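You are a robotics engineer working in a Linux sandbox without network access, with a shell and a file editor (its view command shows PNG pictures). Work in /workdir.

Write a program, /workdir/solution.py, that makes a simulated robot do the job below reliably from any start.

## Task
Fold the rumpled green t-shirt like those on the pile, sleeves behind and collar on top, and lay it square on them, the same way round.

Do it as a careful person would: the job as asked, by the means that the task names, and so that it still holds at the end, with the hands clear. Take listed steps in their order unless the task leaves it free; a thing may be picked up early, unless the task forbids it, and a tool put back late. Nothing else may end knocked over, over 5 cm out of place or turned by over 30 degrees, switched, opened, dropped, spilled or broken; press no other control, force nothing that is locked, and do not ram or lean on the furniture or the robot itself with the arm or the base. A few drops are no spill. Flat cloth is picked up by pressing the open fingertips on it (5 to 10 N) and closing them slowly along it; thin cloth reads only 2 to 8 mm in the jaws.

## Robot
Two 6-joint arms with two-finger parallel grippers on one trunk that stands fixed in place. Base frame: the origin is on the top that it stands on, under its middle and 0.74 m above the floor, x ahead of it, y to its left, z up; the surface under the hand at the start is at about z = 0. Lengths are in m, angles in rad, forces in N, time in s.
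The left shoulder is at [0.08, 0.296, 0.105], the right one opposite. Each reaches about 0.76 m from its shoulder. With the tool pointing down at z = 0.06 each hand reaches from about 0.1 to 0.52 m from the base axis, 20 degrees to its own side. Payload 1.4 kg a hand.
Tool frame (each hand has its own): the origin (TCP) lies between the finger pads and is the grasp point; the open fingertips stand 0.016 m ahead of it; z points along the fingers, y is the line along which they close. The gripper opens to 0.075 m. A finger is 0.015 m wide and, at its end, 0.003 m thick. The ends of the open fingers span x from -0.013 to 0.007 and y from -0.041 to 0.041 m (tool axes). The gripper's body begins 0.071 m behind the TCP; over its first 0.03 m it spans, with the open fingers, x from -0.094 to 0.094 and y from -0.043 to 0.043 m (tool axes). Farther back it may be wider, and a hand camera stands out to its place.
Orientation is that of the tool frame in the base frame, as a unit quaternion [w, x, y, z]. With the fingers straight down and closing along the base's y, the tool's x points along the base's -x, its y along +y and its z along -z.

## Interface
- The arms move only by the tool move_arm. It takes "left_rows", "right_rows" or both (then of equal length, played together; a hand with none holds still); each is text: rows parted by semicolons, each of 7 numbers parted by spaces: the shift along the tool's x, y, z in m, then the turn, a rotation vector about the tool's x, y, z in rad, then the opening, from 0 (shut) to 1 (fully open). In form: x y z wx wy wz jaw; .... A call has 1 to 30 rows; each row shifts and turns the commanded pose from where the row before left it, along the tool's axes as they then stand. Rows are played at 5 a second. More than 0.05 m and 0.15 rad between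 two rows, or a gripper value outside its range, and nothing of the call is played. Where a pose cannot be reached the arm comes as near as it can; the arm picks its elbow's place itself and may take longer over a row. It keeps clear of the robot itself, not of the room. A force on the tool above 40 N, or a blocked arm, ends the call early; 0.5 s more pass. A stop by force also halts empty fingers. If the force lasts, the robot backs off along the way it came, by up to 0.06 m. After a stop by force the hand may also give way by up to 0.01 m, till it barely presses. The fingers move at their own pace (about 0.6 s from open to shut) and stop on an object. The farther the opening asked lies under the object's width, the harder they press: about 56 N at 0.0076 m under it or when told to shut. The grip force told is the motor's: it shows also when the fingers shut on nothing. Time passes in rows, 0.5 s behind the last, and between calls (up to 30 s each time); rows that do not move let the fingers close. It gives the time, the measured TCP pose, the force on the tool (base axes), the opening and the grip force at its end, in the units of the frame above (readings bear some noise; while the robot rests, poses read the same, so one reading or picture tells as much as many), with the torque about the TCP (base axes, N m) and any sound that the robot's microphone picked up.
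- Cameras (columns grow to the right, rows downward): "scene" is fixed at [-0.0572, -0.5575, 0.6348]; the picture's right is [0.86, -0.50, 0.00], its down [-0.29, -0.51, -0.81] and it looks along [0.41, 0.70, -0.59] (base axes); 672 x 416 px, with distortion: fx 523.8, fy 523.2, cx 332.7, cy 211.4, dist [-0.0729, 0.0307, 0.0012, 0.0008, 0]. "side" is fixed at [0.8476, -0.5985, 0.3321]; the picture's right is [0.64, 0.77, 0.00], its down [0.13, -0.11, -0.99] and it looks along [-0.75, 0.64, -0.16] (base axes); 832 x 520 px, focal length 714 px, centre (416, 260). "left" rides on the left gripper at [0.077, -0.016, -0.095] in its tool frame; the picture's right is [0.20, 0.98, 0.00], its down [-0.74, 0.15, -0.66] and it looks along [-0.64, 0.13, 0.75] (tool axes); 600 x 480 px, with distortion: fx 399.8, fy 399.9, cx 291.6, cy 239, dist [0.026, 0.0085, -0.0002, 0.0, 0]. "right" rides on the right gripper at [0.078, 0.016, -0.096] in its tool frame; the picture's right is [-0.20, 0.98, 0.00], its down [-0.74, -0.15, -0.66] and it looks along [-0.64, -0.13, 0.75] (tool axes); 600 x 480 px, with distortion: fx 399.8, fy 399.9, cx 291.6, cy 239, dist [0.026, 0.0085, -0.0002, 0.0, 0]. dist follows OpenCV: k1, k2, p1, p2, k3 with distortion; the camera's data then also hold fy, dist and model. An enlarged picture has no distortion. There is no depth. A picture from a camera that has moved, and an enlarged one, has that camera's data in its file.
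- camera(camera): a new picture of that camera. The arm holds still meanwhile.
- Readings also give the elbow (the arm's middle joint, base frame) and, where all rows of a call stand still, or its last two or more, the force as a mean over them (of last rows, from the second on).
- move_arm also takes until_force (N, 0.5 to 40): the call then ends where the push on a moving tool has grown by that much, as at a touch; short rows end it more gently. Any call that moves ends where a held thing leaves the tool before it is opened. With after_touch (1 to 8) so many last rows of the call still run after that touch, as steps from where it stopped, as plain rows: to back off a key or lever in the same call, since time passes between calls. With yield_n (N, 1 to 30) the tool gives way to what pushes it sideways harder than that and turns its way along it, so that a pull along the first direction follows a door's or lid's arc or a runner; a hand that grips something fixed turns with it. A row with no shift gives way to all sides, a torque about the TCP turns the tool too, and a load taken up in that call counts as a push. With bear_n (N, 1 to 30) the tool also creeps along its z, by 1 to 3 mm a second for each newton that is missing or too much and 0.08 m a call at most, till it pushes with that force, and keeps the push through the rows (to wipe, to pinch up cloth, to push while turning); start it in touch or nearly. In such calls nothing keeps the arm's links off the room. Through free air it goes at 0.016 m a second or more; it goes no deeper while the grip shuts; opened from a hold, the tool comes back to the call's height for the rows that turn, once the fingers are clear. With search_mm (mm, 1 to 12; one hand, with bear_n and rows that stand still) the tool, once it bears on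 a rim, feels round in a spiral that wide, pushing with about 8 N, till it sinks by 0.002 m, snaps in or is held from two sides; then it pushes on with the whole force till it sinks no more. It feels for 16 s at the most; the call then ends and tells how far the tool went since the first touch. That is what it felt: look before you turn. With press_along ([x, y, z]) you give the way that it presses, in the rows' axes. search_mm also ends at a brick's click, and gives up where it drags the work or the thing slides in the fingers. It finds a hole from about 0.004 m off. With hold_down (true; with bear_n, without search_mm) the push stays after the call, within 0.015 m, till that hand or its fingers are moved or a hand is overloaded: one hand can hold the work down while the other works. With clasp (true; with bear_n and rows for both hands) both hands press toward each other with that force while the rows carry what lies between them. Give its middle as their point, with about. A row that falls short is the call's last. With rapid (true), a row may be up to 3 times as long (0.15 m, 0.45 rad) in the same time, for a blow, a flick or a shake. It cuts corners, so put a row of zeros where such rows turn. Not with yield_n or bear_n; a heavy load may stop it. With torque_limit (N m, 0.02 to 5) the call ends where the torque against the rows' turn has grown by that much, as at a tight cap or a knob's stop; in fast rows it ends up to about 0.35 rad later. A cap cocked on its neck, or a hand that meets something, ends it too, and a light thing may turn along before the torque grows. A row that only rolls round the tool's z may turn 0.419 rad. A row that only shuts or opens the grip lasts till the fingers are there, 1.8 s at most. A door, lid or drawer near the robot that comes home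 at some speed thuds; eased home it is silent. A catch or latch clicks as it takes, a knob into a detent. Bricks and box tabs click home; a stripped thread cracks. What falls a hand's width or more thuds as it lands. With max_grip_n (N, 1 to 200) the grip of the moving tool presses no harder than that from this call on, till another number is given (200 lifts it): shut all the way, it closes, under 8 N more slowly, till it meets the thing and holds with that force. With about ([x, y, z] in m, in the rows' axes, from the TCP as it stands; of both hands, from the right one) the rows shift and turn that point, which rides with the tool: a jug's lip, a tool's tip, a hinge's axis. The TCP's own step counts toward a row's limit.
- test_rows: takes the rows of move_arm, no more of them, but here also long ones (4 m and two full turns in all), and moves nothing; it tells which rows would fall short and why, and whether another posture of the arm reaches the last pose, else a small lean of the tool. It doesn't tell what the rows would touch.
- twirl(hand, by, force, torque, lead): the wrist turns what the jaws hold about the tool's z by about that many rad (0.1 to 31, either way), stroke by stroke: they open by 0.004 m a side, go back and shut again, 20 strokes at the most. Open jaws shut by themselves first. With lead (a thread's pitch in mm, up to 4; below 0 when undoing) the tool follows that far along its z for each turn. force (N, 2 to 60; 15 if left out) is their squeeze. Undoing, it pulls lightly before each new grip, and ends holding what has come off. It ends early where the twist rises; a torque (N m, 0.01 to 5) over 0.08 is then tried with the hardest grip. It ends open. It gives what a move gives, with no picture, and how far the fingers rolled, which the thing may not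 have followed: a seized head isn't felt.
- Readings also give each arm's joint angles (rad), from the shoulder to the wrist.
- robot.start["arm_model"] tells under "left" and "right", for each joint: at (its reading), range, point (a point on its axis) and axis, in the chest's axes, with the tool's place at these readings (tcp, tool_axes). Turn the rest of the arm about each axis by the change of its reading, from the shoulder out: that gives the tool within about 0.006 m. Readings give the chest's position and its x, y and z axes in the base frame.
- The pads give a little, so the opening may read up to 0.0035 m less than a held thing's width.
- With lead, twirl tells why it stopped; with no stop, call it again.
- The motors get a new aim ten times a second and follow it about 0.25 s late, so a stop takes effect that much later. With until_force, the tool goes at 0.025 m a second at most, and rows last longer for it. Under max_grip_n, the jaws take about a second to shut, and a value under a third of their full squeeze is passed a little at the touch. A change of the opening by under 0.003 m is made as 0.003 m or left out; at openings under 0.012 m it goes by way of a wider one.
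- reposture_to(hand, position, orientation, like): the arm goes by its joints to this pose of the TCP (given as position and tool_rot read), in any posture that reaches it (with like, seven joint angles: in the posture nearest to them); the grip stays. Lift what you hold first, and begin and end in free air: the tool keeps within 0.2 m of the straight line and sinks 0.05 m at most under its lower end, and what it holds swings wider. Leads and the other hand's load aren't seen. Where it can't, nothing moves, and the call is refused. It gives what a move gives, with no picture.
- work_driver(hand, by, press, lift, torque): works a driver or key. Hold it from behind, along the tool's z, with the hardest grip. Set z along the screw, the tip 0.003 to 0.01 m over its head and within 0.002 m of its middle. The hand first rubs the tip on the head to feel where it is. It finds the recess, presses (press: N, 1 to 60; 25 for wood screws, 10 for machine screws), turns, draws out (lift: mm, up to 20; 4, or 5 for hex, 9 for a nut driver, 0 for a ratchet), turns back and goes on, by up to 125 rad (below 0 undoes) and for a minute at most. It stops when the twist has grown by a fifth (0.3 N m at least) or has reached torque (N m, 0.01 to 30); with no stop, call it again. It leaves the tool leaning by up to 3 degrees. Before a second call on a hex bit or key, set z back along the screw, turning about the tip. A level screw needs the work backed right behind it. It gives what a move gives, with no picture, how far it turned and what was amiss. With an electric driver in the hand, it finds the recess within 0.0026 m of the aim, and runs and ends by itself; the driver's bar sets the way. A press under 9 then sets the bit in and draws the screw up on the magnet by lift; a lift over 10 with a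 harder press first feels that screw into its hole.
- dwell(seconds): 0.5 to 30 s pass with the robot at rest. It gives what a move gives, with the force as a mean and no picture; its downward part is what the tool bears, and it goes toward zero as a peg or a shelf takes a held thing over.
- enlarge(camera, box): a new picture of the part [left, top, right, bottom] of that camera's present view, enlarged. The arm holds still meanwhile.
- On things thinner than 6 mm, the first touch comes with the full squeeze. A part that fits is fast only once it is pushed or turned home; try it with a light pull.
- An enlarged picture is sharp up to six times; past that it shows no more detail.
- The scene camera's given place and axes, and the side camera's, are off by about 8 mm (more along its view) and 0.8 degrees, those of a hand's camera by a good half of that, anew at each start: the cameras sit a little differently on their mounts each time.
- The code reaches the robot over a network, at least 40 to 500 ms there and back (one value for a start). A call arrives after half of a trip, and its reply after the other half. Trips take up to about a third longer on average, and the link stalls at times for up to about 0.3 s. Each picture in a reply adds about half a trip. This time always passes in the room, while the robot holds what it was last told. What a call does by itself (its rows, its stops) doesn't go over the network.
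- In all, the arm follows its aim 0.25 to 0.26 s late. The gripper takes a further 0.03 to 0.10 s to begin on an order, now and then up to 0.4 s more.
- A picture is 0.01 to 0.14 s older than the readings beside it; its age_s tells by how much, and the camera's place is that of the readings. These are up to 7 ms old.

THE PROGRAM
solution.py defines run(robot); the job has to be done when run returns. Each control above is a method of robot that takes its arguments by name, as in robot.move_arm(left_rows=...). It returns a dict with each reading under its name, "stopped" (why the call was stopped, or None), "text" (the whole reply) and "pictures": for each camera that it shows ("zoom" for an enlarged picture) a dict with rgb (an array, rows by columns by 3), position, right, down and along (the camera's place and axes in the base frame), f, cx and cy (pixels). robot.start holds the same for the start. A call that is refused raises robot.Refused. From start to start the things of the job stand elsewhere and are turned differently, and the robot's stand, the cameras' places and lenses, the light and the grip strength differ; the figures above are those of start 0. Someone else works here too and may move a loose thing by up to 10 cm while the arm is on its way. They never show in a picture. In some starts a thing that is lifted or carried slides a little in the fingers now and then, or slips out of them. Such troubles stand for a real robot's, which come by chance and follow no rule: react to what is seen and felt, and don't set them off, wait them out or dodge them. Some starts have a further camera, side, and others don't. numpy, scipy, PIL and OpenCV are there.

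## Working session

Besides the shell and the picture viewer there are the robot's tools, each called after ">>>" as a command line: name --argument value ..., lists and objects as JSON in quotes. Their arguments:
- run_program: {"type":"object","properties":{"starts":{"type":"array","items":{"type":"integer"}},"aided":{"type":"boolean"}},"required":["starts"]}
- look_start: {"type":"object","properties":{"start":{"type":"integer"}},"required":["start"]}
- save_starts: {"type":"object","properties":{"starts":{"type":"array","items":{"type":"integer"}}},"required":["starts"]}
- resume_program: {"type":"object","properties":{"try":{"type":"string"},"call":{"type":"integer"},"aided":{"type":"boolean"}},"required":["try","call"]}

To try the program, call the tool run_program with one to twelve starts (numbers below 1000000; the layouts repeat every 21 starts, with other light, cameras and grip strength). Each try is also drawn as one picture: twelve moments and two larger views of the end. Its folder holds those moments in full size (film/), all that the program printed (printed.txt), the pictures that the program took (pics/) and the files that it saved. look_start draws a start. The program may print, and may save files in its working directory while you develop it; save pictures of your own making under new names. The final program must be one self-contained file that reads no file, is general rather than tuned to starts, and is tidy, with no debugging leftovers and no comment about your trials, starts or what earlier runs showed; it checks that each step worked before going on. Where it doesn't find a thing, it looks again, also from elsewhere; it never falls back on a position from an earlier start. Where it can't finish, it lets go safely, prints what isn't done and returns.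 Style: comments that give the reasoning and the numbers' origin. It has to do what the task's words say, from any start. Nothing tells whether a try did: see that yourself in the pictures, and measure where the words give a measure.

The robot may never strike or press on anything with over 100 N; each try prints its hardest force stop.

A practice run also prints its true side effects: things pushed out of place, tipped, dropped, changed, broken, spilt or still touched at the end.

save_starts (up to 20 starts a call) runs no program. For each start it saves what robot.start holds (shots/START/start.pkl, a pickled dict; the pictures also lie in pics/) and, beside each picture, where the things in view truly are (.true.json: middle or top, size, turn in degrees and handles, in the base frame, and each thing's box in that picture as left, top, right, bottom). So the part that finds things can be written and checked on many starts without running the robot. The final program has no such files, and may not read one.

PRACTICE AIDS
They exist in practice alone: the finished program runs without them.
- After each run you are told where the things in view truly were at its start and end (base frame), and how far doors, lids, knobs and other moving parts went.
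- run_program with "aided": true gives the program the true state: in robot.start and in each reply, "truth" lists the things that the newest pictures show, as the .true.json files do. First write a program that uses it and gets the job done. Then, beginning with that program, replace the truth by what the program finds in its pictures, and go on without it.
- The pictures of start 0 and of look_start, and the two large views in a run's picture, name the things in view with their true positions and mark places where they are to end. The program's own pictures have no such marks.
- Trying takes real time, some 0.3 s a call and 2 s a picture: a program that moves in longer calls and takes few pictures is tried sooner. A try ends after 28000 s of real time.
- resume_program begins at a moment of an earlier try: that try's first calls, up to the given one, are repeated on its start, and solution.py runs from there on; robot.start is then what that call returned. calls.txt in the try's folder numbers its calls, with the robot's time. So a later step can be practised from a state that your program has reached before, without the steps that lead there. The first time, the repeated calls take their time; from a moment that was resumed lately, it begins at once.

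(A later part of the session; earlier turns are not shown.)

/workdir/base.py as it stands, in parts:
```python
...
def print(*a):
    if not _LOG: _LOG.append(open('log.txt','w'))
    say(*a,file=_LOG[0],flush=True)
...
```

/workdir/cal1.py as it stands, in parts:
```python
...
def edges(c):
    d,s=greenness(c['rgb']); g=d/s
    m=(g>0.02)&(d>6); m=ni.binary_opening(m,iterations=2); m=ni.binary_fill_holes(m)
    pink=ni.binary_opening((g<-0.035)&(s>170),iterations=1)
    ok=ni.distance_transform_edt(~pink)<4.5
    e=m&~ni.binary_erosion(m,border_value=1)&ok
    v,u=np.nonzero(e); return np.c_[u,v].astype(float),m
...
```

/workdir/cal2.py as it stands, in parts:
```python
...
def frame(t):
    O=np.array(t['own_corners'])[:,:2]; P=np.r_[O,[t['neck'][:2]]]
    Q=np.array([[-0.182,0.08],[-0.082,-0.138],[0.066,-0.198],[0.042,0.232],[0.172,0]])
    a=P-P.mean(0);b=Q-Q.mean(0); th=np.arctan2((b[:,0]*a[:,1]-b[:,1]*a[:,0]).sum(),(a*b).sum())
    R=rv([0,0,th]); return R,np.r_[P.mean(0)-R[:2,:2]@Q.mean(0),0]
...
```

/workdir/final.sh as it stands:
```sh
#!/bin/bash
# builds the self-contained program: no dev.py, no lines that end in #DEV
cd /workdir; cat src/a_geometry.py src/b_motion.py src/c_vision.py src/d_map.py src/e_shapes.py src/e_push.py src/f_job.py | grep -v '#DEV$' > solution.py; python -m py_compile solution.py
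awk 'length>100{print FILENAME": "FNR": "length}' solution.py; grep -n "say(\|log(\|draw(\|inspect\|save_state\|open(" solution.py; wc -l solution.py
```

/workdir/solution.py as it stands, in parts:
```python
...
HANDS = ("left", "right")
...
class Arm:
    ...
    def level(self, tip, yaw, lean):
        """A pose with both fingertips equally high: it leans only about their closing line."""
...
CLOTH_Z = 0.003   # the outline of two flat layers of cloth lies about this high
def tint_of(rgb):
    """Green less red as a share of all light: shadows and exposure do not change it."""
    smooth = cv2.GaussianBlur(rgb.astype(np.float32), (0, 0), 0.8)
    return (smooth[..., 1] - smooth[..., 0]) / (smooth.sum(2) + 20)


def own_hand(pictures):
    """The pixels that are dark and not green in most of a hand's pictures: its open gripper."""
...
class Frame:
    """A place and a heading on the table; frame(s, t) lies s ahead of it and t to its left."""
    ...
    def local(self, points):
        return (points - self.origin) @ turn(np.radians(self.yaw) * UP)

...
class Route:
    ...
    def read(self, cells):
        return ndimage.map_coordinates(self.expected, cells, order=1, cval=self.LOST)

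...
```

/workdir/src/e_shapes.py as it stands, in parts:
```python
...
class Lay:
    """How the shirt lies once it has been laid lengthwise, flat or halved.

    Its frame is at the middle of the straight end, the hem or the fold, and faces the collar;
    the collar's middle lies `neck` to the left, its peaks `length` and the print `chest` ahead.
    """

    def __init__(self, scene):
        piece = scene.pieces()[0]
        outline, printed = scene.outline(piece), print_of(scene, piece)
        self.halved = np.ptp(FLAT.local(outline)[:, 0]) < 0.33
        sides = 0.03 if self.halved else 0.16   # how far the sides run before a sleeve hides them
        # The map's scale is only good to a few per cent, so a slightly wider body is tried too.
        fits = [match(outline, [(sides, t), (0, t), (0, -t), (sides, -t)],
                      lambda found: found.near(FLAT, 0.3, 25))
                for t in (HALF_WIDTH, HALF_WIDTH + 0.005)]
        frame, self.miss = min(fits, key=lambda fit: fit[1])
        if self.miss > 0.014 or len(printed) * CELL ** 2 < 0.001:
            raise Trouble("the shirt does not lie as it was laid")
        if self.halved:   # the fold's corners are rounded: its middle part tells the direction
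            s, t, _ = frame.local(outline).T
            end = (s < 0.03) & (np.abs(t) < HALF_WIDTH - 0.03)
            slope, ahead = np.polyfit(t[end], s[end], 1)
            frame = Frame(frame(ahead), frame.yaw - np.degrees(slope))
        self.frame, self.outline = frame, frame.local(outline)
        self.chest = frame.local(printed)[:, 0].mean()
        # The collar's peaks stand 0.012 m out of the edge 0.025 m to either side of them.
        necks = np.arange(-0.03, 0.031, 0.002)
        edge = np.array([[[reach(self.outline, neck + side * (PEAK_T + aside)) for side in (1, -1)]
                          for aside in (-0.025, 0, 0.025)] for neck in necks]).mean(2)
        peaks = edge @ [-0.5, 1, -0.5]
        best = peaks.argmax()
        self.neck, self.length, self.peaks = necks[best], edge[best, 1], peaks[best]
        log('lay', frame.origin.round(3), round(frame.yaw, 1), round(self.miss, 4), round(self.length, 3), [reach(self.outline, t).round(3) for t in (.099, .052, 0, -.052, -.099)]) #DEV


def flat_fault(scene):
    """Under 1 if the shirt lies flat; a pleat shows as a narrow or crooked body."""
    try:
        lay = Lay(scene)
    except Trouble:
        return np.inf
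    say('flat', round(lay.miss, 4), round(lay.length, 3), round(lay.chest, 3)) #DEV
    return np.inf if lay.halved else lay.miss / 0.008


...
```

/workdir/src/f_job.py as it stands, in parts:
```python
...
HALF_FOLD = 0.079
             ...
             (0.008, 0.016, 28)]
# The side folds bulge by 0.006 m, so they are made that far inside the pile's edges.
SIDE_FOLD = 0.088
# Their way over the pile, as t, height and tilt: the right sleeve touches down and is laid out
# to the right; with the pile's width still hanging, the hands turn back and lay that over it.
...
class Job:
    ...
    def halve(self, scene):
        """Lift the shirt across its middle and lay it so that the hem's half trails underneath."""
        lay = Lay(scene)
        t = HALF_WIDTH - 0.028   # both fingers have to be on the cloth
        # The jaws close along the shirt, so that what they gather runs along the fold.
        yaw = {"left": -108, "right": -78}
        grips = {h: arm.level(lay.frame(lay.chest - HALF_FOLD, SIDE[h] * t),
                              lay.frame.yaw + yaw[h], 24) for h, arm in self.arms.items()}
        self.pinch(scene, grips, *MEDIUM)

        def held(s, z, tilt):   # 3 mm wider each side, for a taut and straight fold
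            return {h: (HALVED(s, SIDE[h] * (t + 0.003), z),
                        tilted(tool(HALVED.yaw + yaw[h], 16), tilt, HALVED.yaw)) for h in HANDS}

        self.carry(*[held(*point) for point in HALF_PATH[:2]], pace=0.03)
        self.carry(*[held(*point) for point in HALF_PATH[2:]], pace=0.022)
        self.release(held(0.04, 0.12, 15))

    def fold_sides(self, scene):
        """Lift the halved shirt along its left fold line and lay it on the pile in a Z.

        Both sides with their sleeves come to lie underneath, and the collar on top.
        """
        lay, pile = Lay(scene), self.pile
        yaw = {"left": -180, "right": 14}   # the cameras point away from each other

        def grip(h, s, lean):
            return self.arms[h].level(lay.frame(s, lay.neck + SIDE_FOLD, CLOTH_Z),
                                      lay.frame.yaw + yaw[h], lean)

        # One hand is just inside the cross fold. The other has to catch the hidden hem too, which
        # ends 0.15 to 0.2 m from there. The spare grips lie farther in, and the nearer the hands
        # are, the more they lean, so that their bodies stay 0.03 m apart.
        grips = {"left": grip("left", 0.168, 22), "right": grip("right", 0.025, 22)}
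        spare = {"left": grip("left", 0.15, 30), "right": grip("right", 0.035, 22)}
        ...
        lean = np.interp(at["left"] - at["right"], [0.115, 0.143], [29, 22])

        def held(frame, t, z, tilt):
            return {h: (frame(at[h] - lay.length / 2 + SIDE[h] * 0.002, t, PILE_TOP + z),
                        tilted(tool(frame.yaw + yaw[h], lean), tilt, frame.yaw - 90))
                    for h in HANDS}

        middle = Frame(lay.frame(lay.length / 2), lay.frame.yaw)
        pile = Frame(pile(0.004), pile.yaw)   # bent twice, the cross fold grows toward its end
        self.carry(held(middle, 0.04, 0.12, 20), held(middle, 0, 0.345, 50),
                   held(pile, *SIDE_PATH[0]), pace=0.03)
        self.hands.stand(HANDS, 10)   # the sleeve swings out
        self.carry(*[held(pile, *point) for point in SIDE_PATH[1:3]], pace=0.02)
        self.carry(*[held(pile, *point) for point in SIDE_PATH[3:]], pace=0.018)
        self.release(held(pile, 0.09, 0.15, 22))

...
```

```bash
cd /workdir && cp -r src keep/src_050 && python - <<'E'
def rep(a,b):
    global s
    assert s.count(a)==1,(a,s.count(a)); s=s.replace(a,b)
p='src/f_job.py'; s=open(p).read()
rep('''# The side folds bulge by 0.006 m, so they are made that far inside the pile's edges.
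SIDE_FOLD = 0.088
''','''# The side folds bulge by up to 0.01 m, so they are made that far inside the pile's edges.
SIDE_FOLD = 0.085
''')
rep('''        def grip(h, s, lean):
            return self.arms[h].level(lay.frame(s, lay.neck + SIDE_FOLD, CLOTH_Z),
''','''        centre = {"left": lay.neck, "right": lay.chest[1]}   # the shirt's middle line at each hand

        def grip(h, s, lean):
            return self.arms[h].level(lay.frame(s, centre[h] + SIDE_FOLD, CLOTH_Z),
''')
rep('''point away from each other

        centre''','''point away from each other
        centre''')
rep("lay.frame(lay.chest - HALF_FOLD","lay.frame(lay.chest[0] - HALF_FOLD")
rep('''        pile = Frame(pile(0.004), pile.yaw)   # bent twice, the cross fold grows toward its end
''','''        # Bent twice, the cross fold grows toward its end; the pushes home nudge it to the right.
        pile = Frame(pile(0.004, 0.002), pile.yaw)
''')
open(p,'w').write(s)
p='src/e_shapes.py'; s=open(p).read()
rep("self.chest = frame.local(printed)[:, 0].mean()","self.chest = frame.local(printed).mean(0)")
rep("round(lay.chest, 3)","lay.chest.round(3)")
rep("the collar's middle lies `neck` to the left, its peaks `length` and the print `chest` ahead.","the collar's middle lies `neck` to the left, its peaks `length` ahead, the print at `chest`.")
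open(p,'w').write(s)
E
./final.sh; sed -n '/the job$/,$p' solution.py | sed -n 1,45p
```

```text
1302 solution.py
# ---------------------------------------------------------------- the job

# Postures, as joint angles; they serve both arms, whose joints are mirrored.
BACK = vec(0.3, -0.3, 1.7, 1.3, 1.57, 0.3)     # back and inward: a hand may start close to a wall
PARK = vec(-0.3, -0.6, 1.6, 1.4, 1.4, 0.6)     # drawn back, out of the other hand's way and view
NEAR = vec(0.1, -0.8, 1.75, 1.44, 0.8, 1.9)    # these two show the arm's half of the table
FAR = vec(0.35, -0.1, 1.15, 1.44, 0.95, 1.9)
# A joint's offset shows only if the joint turns between views, so these differ in all joints.
SURVEY_POSTURES = [NEAR, vec(0.22, -0.4, 1.42, 1.44, 0.85, 1.95),
                   vec(0.8, -0.4, 1.76, 1.45, 1.2, 0.6), vec(1.2, 0.1, 1.25, 1.44, 2.3, -1.95)]
# These are like the poses that pinch: the left hand's fingertips, yaw and lean.
SURVEY_POSES = [((0.3, 0.17, 0.135), -90, 0), ((0.22, 0.05, 0.135), -10, 0),
                ((0.33, 0.1, 0.09), -100, 10)]

# A pinched layer is doubled and reads 0.0014 m in the jaws. The wider the pinch, the more cloth
# it gathers. These are the pinches' openings, and the least that they read with all layers in.
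LEAST_HELD = 0.0012
NARROW = 0.03, 0.0016    # two layers at the shoulder's edge
MEDIUM = 0.045, 0.0022   # two layers in the shirt's middle, where the hold has to be deeper
WIDE = 0.055, 0.0039     # four layers

# The way that lays the hanging shirt out, as s, z, and the left hand's greatest yaw and its tilt.
# The hem is trailed as it lands, and then the hands go down at 45 degrees, the way that hanging
# cloth lies down without sliding. The tilt holds the shoulder's edge up, which would be dragged
# under; the right hand, far out, leans that way already. The last 0.008 m draw the cloth taut.
LAY_PATH = [(-0.03, 0.41, -58, 0), (0.055, 0.342, -58, 0), (0.094, 0.30, -58, 0),
            (0.282, 0.109, 3, 28), (GRIP_S + 0.008, 0.015, 33, 28)]
# The cross fold lies this far below the print's middle: a little under half the shirt's length,
# so the collar's half covers the hem. The hem itself may lie curled and is no safe mark.
HALF_FOLD = 0.079
# Its way, as s, z and the hands' tilt: up till both halves hang, then back and down as above.
HALF_PATH = [(0.10, 0.15, 15), (0.25, 0.22, 52), (0.20, 0.19, 48), (0.11, 0.135, 40),
             (0.008, 0.016, 28)]
# The side folds bulge by up to 0.01 m, so they are made that far inside the pile's edges.
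SIDE_FOLD = 0.085
# Their way over the pile, as t, height and tilt: the right sleeve touches down and is laid out
# to the right; with the pile's width still hanging, the hands turn back and lay that over it.
SIDE_PATH = [(0.07, 0.35, 52), (0.07, 0.310, 50), (-0.072, 0.167, 35), (-0.012, 0.143, 30),
             (0.037, 0.074, 35), (0.074, 0.022, 42)]


def overhead(arm, point):
    """The posture that holds the camera 0.4 m above a point, with a free view straight down."""
    # With these wrist angles the camera stands 0.128 m aside of the arm's plane and 0.34 m out,
    # and the 0.264 m upper arm tilts to carry it nearer or farther.
```

>>> run_program --starts '[1009,1013,1014,1015,1020,1022,1023,1024,1027,1028,1010,1025]'

```text
start 1009: the program ran to its end; ended at 71 s after 38 calls; force stops 0; side effects: none; picture: runs/051_start1009/film.png
truly, at the start (base frame, m): green t-shirt middle [0.238, 0.058, 0.009], its own corners (two of the hem, then the upper outer ends) [[0.043, 0.021, 0.002], [0.248, -0.102, 0.002], [0.404, -0.069, 0.002], [0.142, 0.273, 0.003]], the middle of its top edge [0.38, 0.155, 0.002], 63% lying open; folded green t-shirt middle [0.506, -0.296, 0.031], turned -44.0 degrees; folded green t-shirt middle [0.519, -0.294, 0.01], turned -46.0 degrees
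truly, at the end (base frame, m): green t-shirt middle [0.238, 0.058, 0.009], its own corners (two of the hem, then the upper outer ends) [[0.043, 0.021, 0.002], [0.248, -0.102, 0.002], [0.404, -0.069, 0.002], [0.142, 0.273, 0.003]], the middle of its top edge [0.38, 0.155, 0.002], 63% lying open; folded green t-shirt middle [0.506, -0.296, 0.031], turned -44.0 degrees; folded green t-shirt middle [0.519, -0.294, 0.01], turned -46.0 degrees
Not done: the shirt is not folded neatly on the pile: zero-size array to reduction operation minimum which has no identity

start 1013: the program ran to its end; ended at 392 s after 168 calls; force stops 0; side effects: none; picture: runs/051_start1013/film.png
truly, at the start (base frame, m): green t-shirt middle [0.228, -0.015, 0.009], its own corners (two of the hem, then the upper outer ends) [[0.035, -0.062, 0.002], [0.247, -0.174, 0.002], [0.401, -0.133, 0.002], [0.121, 0.195, 0.003]], the middle of its top edge [0.365, 0.09, 0.002], 64% lying open; folded green t-shirt middle [0.506, -0.296, 0.031], turned -44.0 degrees; folded green t-shirt middle [0.519, -0.294, 0.01], turned -46.0 degrees
truly, at the end (base frame, m): green t-shirt middle [0.496, -0.31, 0.053], its own corners (two of the hem, then the upper outer ends) [[0.552, -0.24, 0.043], [0.547, -0.262, 0.043], [0.503, -0.28, 0.043], [0.537, -0.33, 0.051]], the middle of its top edge [0.581, -0.236, 0.044], 28% lying open; folded green t-shirt middle [0.493, -0.297, 0.031], turned -46.0 degrees; folded green t-shirt middle [0.501, -0.286, 0.01], turned -46.0 degrees

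start 1014: the program ran to its end; ended at 325 s after 170 calls; force stops 0; side effects: none; picture: runs/051_start1014/film.png
truly, at the start (base frame, m): green t-shirt middle [0.289, 0.022, 0.009], its own corners (two of the hem, then the upper outer ends) [[0.09, 0.015, 0.002], [0.275, -0.137, 0.002], [0.434, -0.128, 0.002], [0.226, 0.249, 0.003]], the middle of its top edge [0.444, 0.097, 0.002], 64% lying open; folded green t-shirt middle [0.506, -0.296, 0.031], turned -44.0 degrees; folded green t-shirt middle [0.519, -0.294, 0.01], turned -46.0 degrees
truly, at the end (base frame, m): green t-shirt middle [0.497, -0.303, 0.055], its own corners (two of the hem, then the upper outer ends) [[0.557, -0.233, 0.05], [0.536, -0.252, 0.043], [0.488, -0.265, 0.043], [0.559, -0.304, 0.057]], the middle of its top edge [0.585, -0.222, 0.043], 27% lying open; folded green t-shirt middle [0.507, -0.291, 0.031], turned -46.0 degrees; folded green t-shirt middle [0.514, -0.276, 0.01], turned -44.0 degrees

start 1015: the program ran to its end; ended at 326 s after 170 calls; force stops 0; side effects: none; picture: runs/051_start1015/film.png
truly, at the start (base frame, m): green t-shirt middle [0.238, 0.024, 0.009], its own corners (two of the hem, then the upper outer ends) [[0.043, 0.065, 0.002], [0.187, -0.127, 0.002], [0.343, -0.156, 0.002], [0.231, 0.26, 0.003]], the middle of its top edge [0.407, 0.06, 0.002], 64% lying open; folded green t-shirt middle [0.506, -0.296, 0.031], turned -44.0 degrees; folded green t-shirt middle [0.519, -0.294, 0.01], turned -46.0 degrees
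truly, at the end (base frame, m): green t-shirt middle [0.503, -0.309, 0.054], its own corners (two of the hem, then the upper outer ends) [[0.564, -0.258, 0.043], [0.554, -0.267, 0.044], [0.504, -0.275, 0.042], [0.539, -0.308, 0.051]], the middle of its top edge [0.582, -0.216, 0.043], 28% lying open; folded green t-shirt middle [0.51, -0.296, 0.031], turned -45.0 degrees; folded green t-shirt middle [0.517, -0.285, 0.01], turned -45.0 degrees

start 1020: the program ran to its end; ended at 349 s after 168 calls; force stops 0; side effects: none; picture: runs/051_start1020/film.png
truly, at the start (base frame, m): green t-shirt middle [0.219, -0.058, 0.009], its own corners (two of the hem, then the upper outer ends) [[0.033, -0.127, 0.002], [0.256, -0.214, 0.002], [0.404, -0.155, 0.002], [0.088, 0.138, 0.003]], the middle of its top edge [0.343, 0.062, 0.002], 64% lying open; folded green t-shirt middle [0.506, -0.296, 0.031], turned -44.0 degrees; folded green t-shirt middle [0.519, -0.294, 0.01], turned -46.0 degrees
truly, at the end (base frame, m): green t-shirt middle [0.494, -0.298, 0.054], its own corners (two of the hem, then the upper outer ends) [[0.557, -0.237, 0.044], [0.55, -0.242, 0.043], [0.507, -0.263, 0.043], [0.54, -0.332, 0.052]], the middle of its top edge [0.586, -0.227, 0.043], 27% lying open; folded green t-shirt middle [0.497, -0.293, 0.031], turned -55.0 degrees; folded green t-shirt middle [0.51, -0.29, 0.01], turned -56.0 degrees

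start 1022: the program ran to its end; ended at 340 s after 170 calls; force stops 0; side effects: none; picture: runs/051_start1022/film.png
truly, at the start (base frame, m): green t-shirt middle [0.235, 0.057, 0.009], its own corners (two of the hem, then the upper outer ends) [[0.039, 0.095, 0.002], [0.186, -0.095, 0.002], [0.343, -0.122, 0.002], [0.224, 0.293, 0.003]], the middle of its top edge [0.403, 0.096, 0.002], 63% lying open; folded green t-shirt middle [0.506, -0.296, 0.031], turned -44.0 degrees; folded green t-shirt middle [0.519, -0.294, 0.01], turned -46.0 degrees
truly, at the end (base frame, m): green t-shirt middle [0.49, -0.295, 0.054], its own corners (two of the hem, then the upper outer ends) [[0.536, -0.248, 0.043], [0.565, -0.267, 0.045], [0.487, -0.241, 0.043], [0.538, -0.297, 0.051]], the middle of its top edge [0.58, -0.213, 0.043], 29% lying open; folded green t-shirt middle [0.502, -0.287, 0.031], turned -50.0 degrees; folded green t-shirt middle [0.511, -0.28, 0.01], turned -50.0 degrees

start 1023: the program ran to its end; ended at 350 s after 157 calls; force stops 0; side effects: none; picture: runs/051_start1023/film.png
truly, at the start (base frame, m): green t-shirt middle [0.265, 0.02, 0.009], its own corners (two of the hem, then the upper outer ends) [[0.066, 0.007, 0.002], [0.256, -0.14, 0.002], [0.415, -0.126, 0.002], [0.195, 0.245, 0.003]], the middle of its top edge [0.418, 0.099, 0.002], 64% lying open; folded green t-shirt middle [0.506, -0.296, 0.031], turned -44.0 degrees; folded green t-shirt middle [0.519, -0.294, 0.01], turned -46.0 degrees
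truly, at the end (base frame, m): green t-shirt middle [0.501, -0.299, 0.054], its own corners (two of the hem, then the upper outer ends) [[0.568, -0.249, 0.055], [0.573, -0.266, 0.043], [0.488, -0.27, 0.043], [0.553, -0.311, 0.051]], the middle of its top edge [0.59, -0.23, 0.045], 28% lying open; folded green t-shirt middle [0.511, -0.292, 0.031], turned -52.0 degrees; folded green t-shirt middle [0.522, -0.285, 0.01], turned -52.0 degrees

start 1024: the program ran to its end; ended at 437 s after 232 calls; force stops 0; side effects: none; picture: runs/051_start1024/film.png
truly, at the start (base frame, m): green t-shirt middle [0.282, 0.003, 0.009], its own corners (two of the hem, then the upper outer ends) [[0.173, 0.17, 0.002], [0.138, -0.067, 0.002], [0.227, -0.199, 0.002], [0.444, 0.174, 0.003]], the middle of its top edge [0.425, -0.092, 0.002], 64% lying open; folded green t-shirt middle [0.298, -0.417, 0.031], turned -89.0 degrees; folded green t-shirt middle [0.309, -0.424, 0.01], turned -91.0 degrees
truly, at the end (base frame, m): green t-shirt middle [0.296, -0.435, 0.054], its own corners (two of the hem, then the upper outer ends) [[0.373, -0.428, 0.044], [0.383, -0.453, 0.052], [0.335, -0.449, 0.043], [0.313, -0.486, 0.058]], the middle of its top edge [0.41, -0.444, 0.046], 27% lying open; folded green t-shirt middle [0.293, -0.429, 0.031], turned -94.0 degrees; folded green t-shirt middle [0.305, -0.431, 0.01], turned -94.0 degrees

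start 1027: the program ran to its end; ended at 446 s after 241 calls; force stops 0; side effects: none; picture: runs/051_start1027/film.png
truly, at the start (base frame, m): green t-shirt middle [0.3, 0.038, 0.009], its own corners (two of the hem, then the upper outer ends) [[0.129, 0.14, 0.002], [0.202, -0.089, 0.002], [0.341, -0.167, 0.002], [0.37, 0.263, 0.003]], the middle of its top edge [0.471, 0.017, 0.002], 64% lying open; folded green t-shirt middle [0.298, -0.417, 0.031], turned -89.0 degrees; folded green t-shirt middle [0.309, -0.424, 0.01], turned -91.0 degrees
truly, at the end (base frame, m): green t-shirt middle [0.295, -0.41, 0.054], its own corners (two of the hem, then the upper outer ends) [[0.376, -0.387, 0.047], [0.37, -0.395, 0.043], [0.329, -0.405, 0.042], [0.332, -0.45, 0.056]], the middle of its top edge [0.412, -0.411, 0.045], 28% lying open; folded green t-shirt middle [0.305, -0.403, 0.031], turned -88.0 degrees; folded green t-shirt middle [0.318, -0.405, 0.01], turned -89.0 degrees

start 1028: the program ran to its end; ended at 316 s after 166 calls; force stops 0; side effects: none; picture: runs/051_start1028/film.png
truly, at the start (base frame, m): green t-shirt middle [0.235, 0.037, 0.009], its own corners (two of the hem, then the upper outer ends) [[0.037, 0.022, 0.002], [0.228, -0.123, 0.002], [0.387, -0.107, 0.002], [0.163, 0.261, 0.003]], the middle of its top edge [0.387, 0.118, 0.002], 63% lying open; folded green t-shirt middle [0.506, -0.296, 0.031], turned -44.0 degrees; folded green t-shirt middle [0.519, -0.294, 0.01], turned -46.0 degrees
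truly, at the end (base frame, m): green t-shirt middle [0.485, -0.299, 0.054], its own corners (two of the hem, then the upper outer ends) [[0.538, -0.234, 0.046], [0.538, -0.253, 0.044], [0.485, -0.25, 0.043], [0.523, -0.298, 0.052]], the middle of its top edge [0.571, -0.216, 0.044], 28% lying open; folded green t-shirt middle [0.498, -0.296, 0.031], turned -46.0 degrees; folded green t-shirt middle [0.506, -0.287, 0.01], turned -46.0 degrees

start 1010: the program ran to its end; ended at 428 s after 239 calls; force stops 0; side effects: none; picture: runs/051_start1010/film.png
truly, at the start (base frame, m): green t-shirt middle [0.291, -0.058, 0.009], its own corners (two of the hem, then the upper outer ends) [[0.174, 0.104, 0.002], [0.151, -0.135, 0.002], [0.247, -0.262, 0.002], [0.444, 0.121, 0.003]], the middle of its top edge [0.44, -0.145, 0.002], 63% lying open; folded green t-shirt middle [0.248, -0.467, 0.031], turned -89.0 degrees; folded green t-shirt middle [0.259, -0.474, 0.01], turned -91.0 degrees
truly, at the end (base frame, m): green t-shirt middle [0.255, -0.451, 0.054], its own corners (two of the hem, then the upper outer ends) [[0.34, -0.445, 0.043], [0.344, -0.459, 0.044], [0.281, -0.442, 0.043], [0.286, -0.498, 0.061]], the middle of its top edge [0.367, -0.457, 0.043], 27% lying open; folded green t-shirt middle [0.266, -0.446, 0.031], turned -91.0 degrees; folded green t-shirt middle [0.274, -0.452, 0.01], turned -93.0 degrees

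start 1025: the program ran to its end; ended at 395 s after 220 calls; force stops 0; side effects: none; picture: runs/051_start1025/film.png
truly, at the start (base frame, m): green t-shirt middle [0.279, -0.172, 0.009], its own corners (two of the hem, then the upper outer ends) [[0.107, -0.072, 0.002], [0.182, -0.3, 0.002], [0.322, -0.377, 0.002], [0.347, 0.054, 0.003]], the middle of its top edge [0.45, -0.191, 0.002], 64% lying open; folded green t-shirt middle [0.198, -0.517, 0.031], turned -89.0 degrees; folded green t-shirt middle [0.209, -0.524, 0.01], turned -91.0 degrees
truly, at the end (base frame, m): green t-shirt middle [0.203, -0.534, 0.054], its own corners (two of the hem, then the upper outer ends) [[0.283, -0.506, 0.043], [0.276, -0.522, 0.043], [0.227, -0.507, 0.043], [0.232, -0.571, 0.056]], the middle of its top edge [0.317, -0.516, 0.043], 28% lying open; folded green t-shirt middle [0.208, -0.535, 0.031], turned -79.0 degrees; folded green t-shirt middle [0.211, -0.532, 0.01], turned -79.0 degrees
```

```bash
cd /workdir; ls runs/051_start1009/pics | head -50; cat > t47.py <<'E'
import sys,glob,json,cv2,numpy as np
G={}; exec(open('solution.py').read(),G); globals().update({k:v for k,v in G.items() if not k.startswith('__')})
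r=sys.argv[1]; rows=[]
for h in HANDS:
    fs=[f for f in sorted(glob.glob(f'runs/{r}/pics/*_{h}.png')) if '/000_' not in f][:7]
    P=[{'rgb':cv2.imread(f)[...,::-1].copy()} for f in fs]
    m=own_hand(P); ims=[p['rgb'][...,::-1] for p in P]+[np.dstack([m]*3).astype(np.uint8)*255]
    rows+= [np.hstack([cv2.resize(i,(400,320)) for i in ims[:4]]),np.hstack([cv2.resize(i,(400,320)) for i in ims[4:]])]
cv2.imwrite('v/a.png',np.vstack(rows))
E
python t47.py 051_start1009
```

```text
000_left.json
000_left.png
000_right.json
000_right.png
000_scene.json
000_scene.png
000_side.json
000_side.png
005_left.json
005_left.png
007_left.json
007_left.png
010_left.json
010_left.png
013_left.json
013_left.png
015_left.json
015_left.png
018_left.json
018_left.png
020_left.json
020_left.png
024_right.json
024_right.png
026_right.json
026_right.png
029_right.json
029_right.png
032_right.json
032_right.png
034_right.json
034_right.png
037_right.json
037_right.png
039_right.json
039_right.png
```

View /workdir/v/a.png

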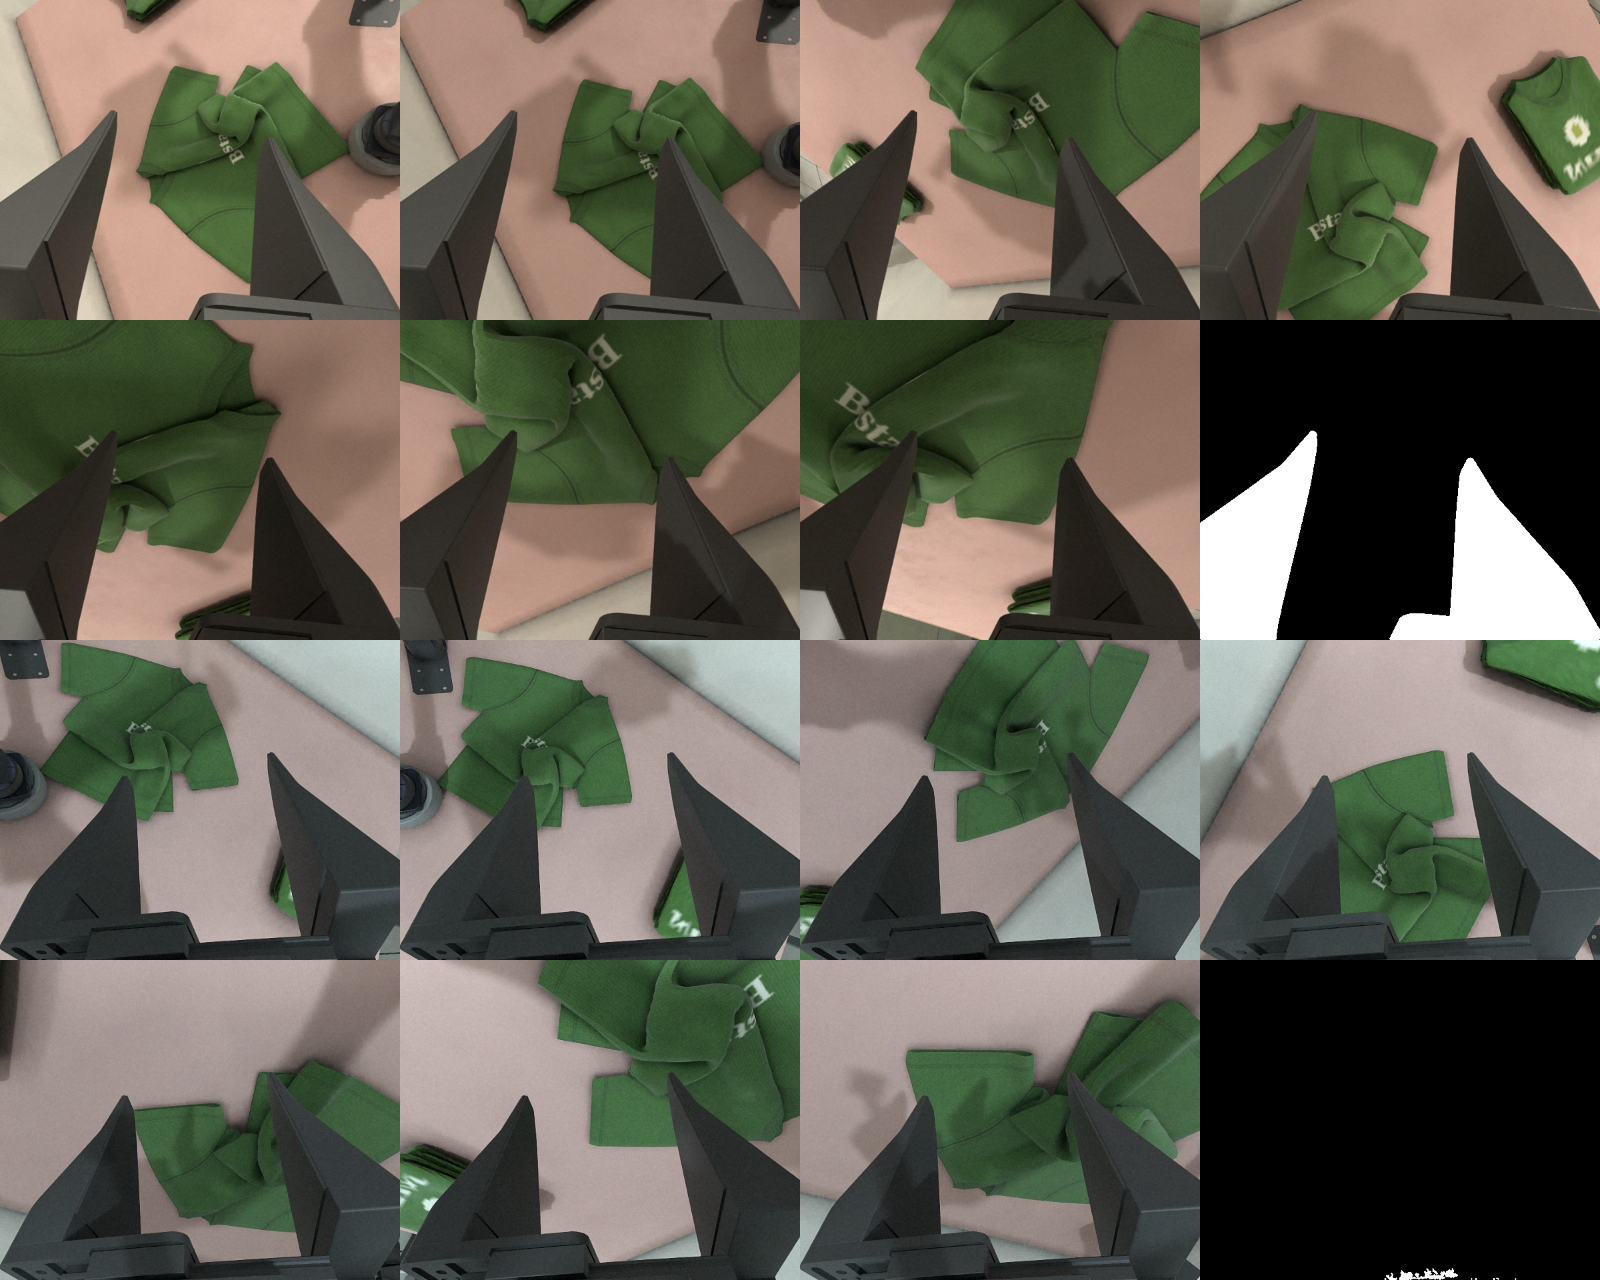

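>>> save_starts --starts '[2001,2002,2003,2004,2005,2006,2007,2008,2009,2010,2011,2012,2013,2014,2015,2016,2017,2018,2019,2020]'

```text
shots/2001: start.pkl, pics/000_scene.true.json, pics/000_right.true.json, pics/000_left.true.json, pics/000_side.true.json
shots/2002: start.pkl, pics/000_scene.true.json, pics/000_right.true.json, pics/000_left.true.json, pics/000_side.true.json
shots/2003: start.pkl, pics/000_scene.true.json, pics/000_right.true.json, pics/000_left.true.json, pics/000_side.true.json
shots/2004: start.pkl, pics/000_scene.true.json, pics/000_right.true.json, pics/000_left.true.json, pics/000_side.true.json
shots/2005: start.pkl, pics/000_scene.true.json, pics/000_right.true.json, pics/000_left.true.json, pics/000_side.true.json
shots/2006: start.pkl, pics/000_scene.true.json, pics/000_right.true.json, pics/000_left.true.json, pics/000_side.true.json
shots/2007: start.pkl, pics/000_scene.true.json, pics/000_right.true.json, pics/000_left.true.json, pics/000_side.true.json
shots/2008: start.pkl, pics/000_scene.true.json, pics/000_right.true.json, pics/000_left.true.json, pics/000_side.true.json
shots/2009: start.pkl, pics/000_scene.true.json, pics/000_right.true.json, pics/000_left.true.json, pics/000_side.true.json
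shots/2010: start.pkl, pics/000_scene.true.json, pics/000_right.true.json, pics/000_left.true.json, pics/000_side.true.json
shots/2011: start.pkl, pics/000_scene.true.json, pics/000_right.true.json, pics/000_left.true.json, pics/000_side.true.json
shots/2012: start.pkl, pics/000_scene.true.json, pics/000_right.true.json, pics/000_left.true.json, pics/000_side.true.json
shots/2013: start.pkl, pics/000_scene.true.json, pics/000_right.true.json, pics/000_left.true.json, pics/000_side.true.json
shots/2014: start.pkl, pics/000_scene.true.json, pics/000_right.true.json, pics/000_left.true.json, pics/000_side.true.json
shots/2015: start.pkl, pics/000_scene.true.json, pics/000_right.true.json, pics/000_left.true.json, pics/000_side.true.json
shots/2016: start.pkl, pics/000_scene.true.json, pics/000_right.true.json, pics/000_left.true.json, pics/000_side.true.json
shots/2017: start.pkl, pics/000_scene.true.json, pics/000_right.true.json, pics/000_left.true.json, pics/000_side.true.json
shots/2018: start.pkl, pics/000_scene.true.json, pics/000_right.true.json, pics/000_left.true.json, pics/000_side.true.json
shots/2019: start.pkl, pics/000_scene.true.json, pics/000_right.true.json, pics/000_left.true.json, pics/000_side.true.json
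shots/2020: start.pkl, pics/000_scene.true.json, pics/000_right.true.json, pics/000_left.true.json, pics/000_side.true.json
```

```bash
cd /workdir && cat > t48.py <<'E'
import sys,glob,json,cv2,re,pickle,numpy as np
G={}; exec(open('solution.py').read(),G); globals().update({k:v for k,v in G.items() if not k.startswith('__')})
def pics(r,h): return [{'rgb':cv2.imread(f)[...,::-1].copy()} for f in [f for f in sorted(glob.glob(f'{r}/pics/*_{h}.png')) if '/000_' not in f][:7]]
REF={h:own_hand(pics('runs/051_start1013',h)) for h in HANDS}; pickle.dump(REF,open('ref_mask.pkl','wb'))
IN={h:ndimage.distance_transform_edt(REF[h])>15 for h in HANDS}; OUT={h:ndimage.distance_transform_edt(~REF[h])>15 for h in HANDS}
seen={}
for r in sorted(glob.glob('runs/0[45]*')): seen[int(re.findall(r'start(\d+)',r)[0])]=r
rows=[]
for k,r in seen.items():
    for h in HANDS:
        P=pics(r,h)
        if len(P)<7: continue
        T=np.array([tint_of(p['rgb']) for p in P]); g=np.median(T[:,IN[h]]); o=T[:,OUT[h]].ravel()[::7]
        lv=np.array([np.percentile(p['rgb'].max(2)[IN[h]],95)/np.percentile(p['rgb'].max(2),80) for p in P])
        mid=(np.percentile(o,25)+np.percentile(o,90))/2
        m=own_hand(P)
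        rows.append((g,np.percentile(T[:,IN[h]],97),*np.percentile(o[o<mid],[10,50,70]),*np.percentile(o[o>mid],[3,50]),np.median(lv),(m^REF[h]).mean(),k,h))
rows.sort()
print(len(rows)); print('grip g97 | table 10 50 70 | cloth 3 50 | level | diff')
for x in rows[:5]+rows[5:-8:8]+rows[-8:]: print(*[f'{v:6.3f}' for v in x[:-2]],*x[-2:])
A=np.array([x[:-2] for x in rows]); print('rel',(A[:,2:7]-A[:,:1]).mean(0).round(3),(A[:,2:7]-A[:,:1]).std(0).round(3),'abs',A.mean(0).round(3),A.std(0).round(3),'max level',A[:,7].max(), np.sort(A[:,8])[-6:].round(3))
S=[]
for d in glob.glob('shots/*'):
    for h in HANDS:
        im=cv2.imread(f'{d}/pics/000_{h}.png')[...,::-1]; S.append((np.median(tint_of(im)[IN[h]]),np.median(im[IN[h]]),d,h))
S.sort(); print(len(S),np.std([s[0] for s in S]),[(round(float(a),3),b,c[6:],d[0]) for a,b,c,d in S[:4]+S[-6:]])
E
python t48.py
```

```text
88
grip g97 | table 10 50 70 | cloth 3 50 | level | diff
-0.058 -0.043 -0.124 -0.115 -0.111  0.032  0.070  0.451  0.043 9 right
-0.046 -0.030 -0.105 -0.098 -0.091  0.039  0.083  0.403  0.051 12 right
-0.043 -0.022 -0.103 -0.094 -0.091  0.042  0.088  0.414  0.043 1027 left
-0.043 -0.027 -0.108 -0.099 -0.081  0.039  0.081  0.396  0.024 18 right
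-0.042 -0.024 -0.106 -0.096 -0.093  0.036  0.085  0.414  0.017 31 left
-0.040 -0.027 -0.101 -0.094 -0.090  0.037  0.081  0.396  0.029 21 right
-0.033 -0.018 -0.093 -0.087 -0.082  0.052  0.096  0.417  0.057 1020 right
-0.031  0.077 -0.090 -0.080 -0.076  0.055  0.099  0.642  0.106 7 right
-0.025 -0.007 -0.091 -0.081 -0.078  0.055  0.098  0.365  0.016 1028 right
-0.023 -0.005 -0.084 -0.073 -0.070  0.066  0.105  0.369  0.061 11 right
-0.021 -0.002 -0.088 -0.079 -0.074  0.059  0.103  0.465  0.063 8 left
-0.018 -0.001 -0.081 -0.073 -0.068  0.064  0.107  0.462  0.074 5 left
-0.015 -0.005 -0.085 -0.076 -0.073  0.066  0.104  0.403  0.043 1027 right
-0.010  0.007 -0.068 -0.062 -0.060  0.082  0.120  0.416  0.043 3 right
-0.004  0.009 -0.069 -0.061 -0.058  0.082  0.120  0.430  0.017 1010 right
-0.000  0.010 -0.061 -0.057 -0.053  0.077  0.120  0.399  0.056 42 right
-0.000  0.017 -0.059 -0.053 -0.047  0.082  0.124  0.493  0.039 42 left
 0.000  0.015 -0.062 -0.055 -0.052  0.080  0.123  0.386  0.047 20 right
 0.001  0.016 -0.067 -0.055 -0.052  0.070  0.119  0.485  0.083 23 left
 0.001  0.015 -0.064 -0.056 -0.053  0.085  0.124  0.422  0.055 2 right
 0.004  0.017 -0.064 -0.054 -0.052  0.085  0.126  0.380  0.023 8 right
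 0.014  0.028 -0.054 -0.042 -0.039  0.094  0.134  0.537  0.055 1015 left
 0.030  0.045 -0.036 -0.030 -0.027  0.101  0.145  0.446  0.257 1009 right
rel [-0.063 -0.055 -0.05   0.081  0.124] [0.004 0.003 0.006 0.005 0.004] abs [-0.02  -0.003 -0.084 -0.075 -0.07   0.061  0.104  0.465  0.058] [0.014 0.017 0.013 0.013 0.013 0.014 0.012 0.118 0.034] max level 1.0098039215686274 [0.101 0.103 0.106 0.108 0.134 0.257]
142 0.013188104 [(-0.093, np.float64(52.0), '2020', 'r'), (-0.056, np.float64(63.0), '24', 'l'), (-0.055, np.float64(59.0), '9', 'r'), (-0.048, np.float64(52.0), '34', 'l'), (-0.001, np.float64(48.0), '20', 'r'), (-0.0, np.float64(71.0), '2001', 'r'), (0.0, np.float64(58.0), '2', 'r'), (0.001, np.float64(51.0), '2006', 'r'), (0.004, np.float64(46.0), '8', 'r'), (0.014, np.float64(58.0), '2012', 'l')]
```

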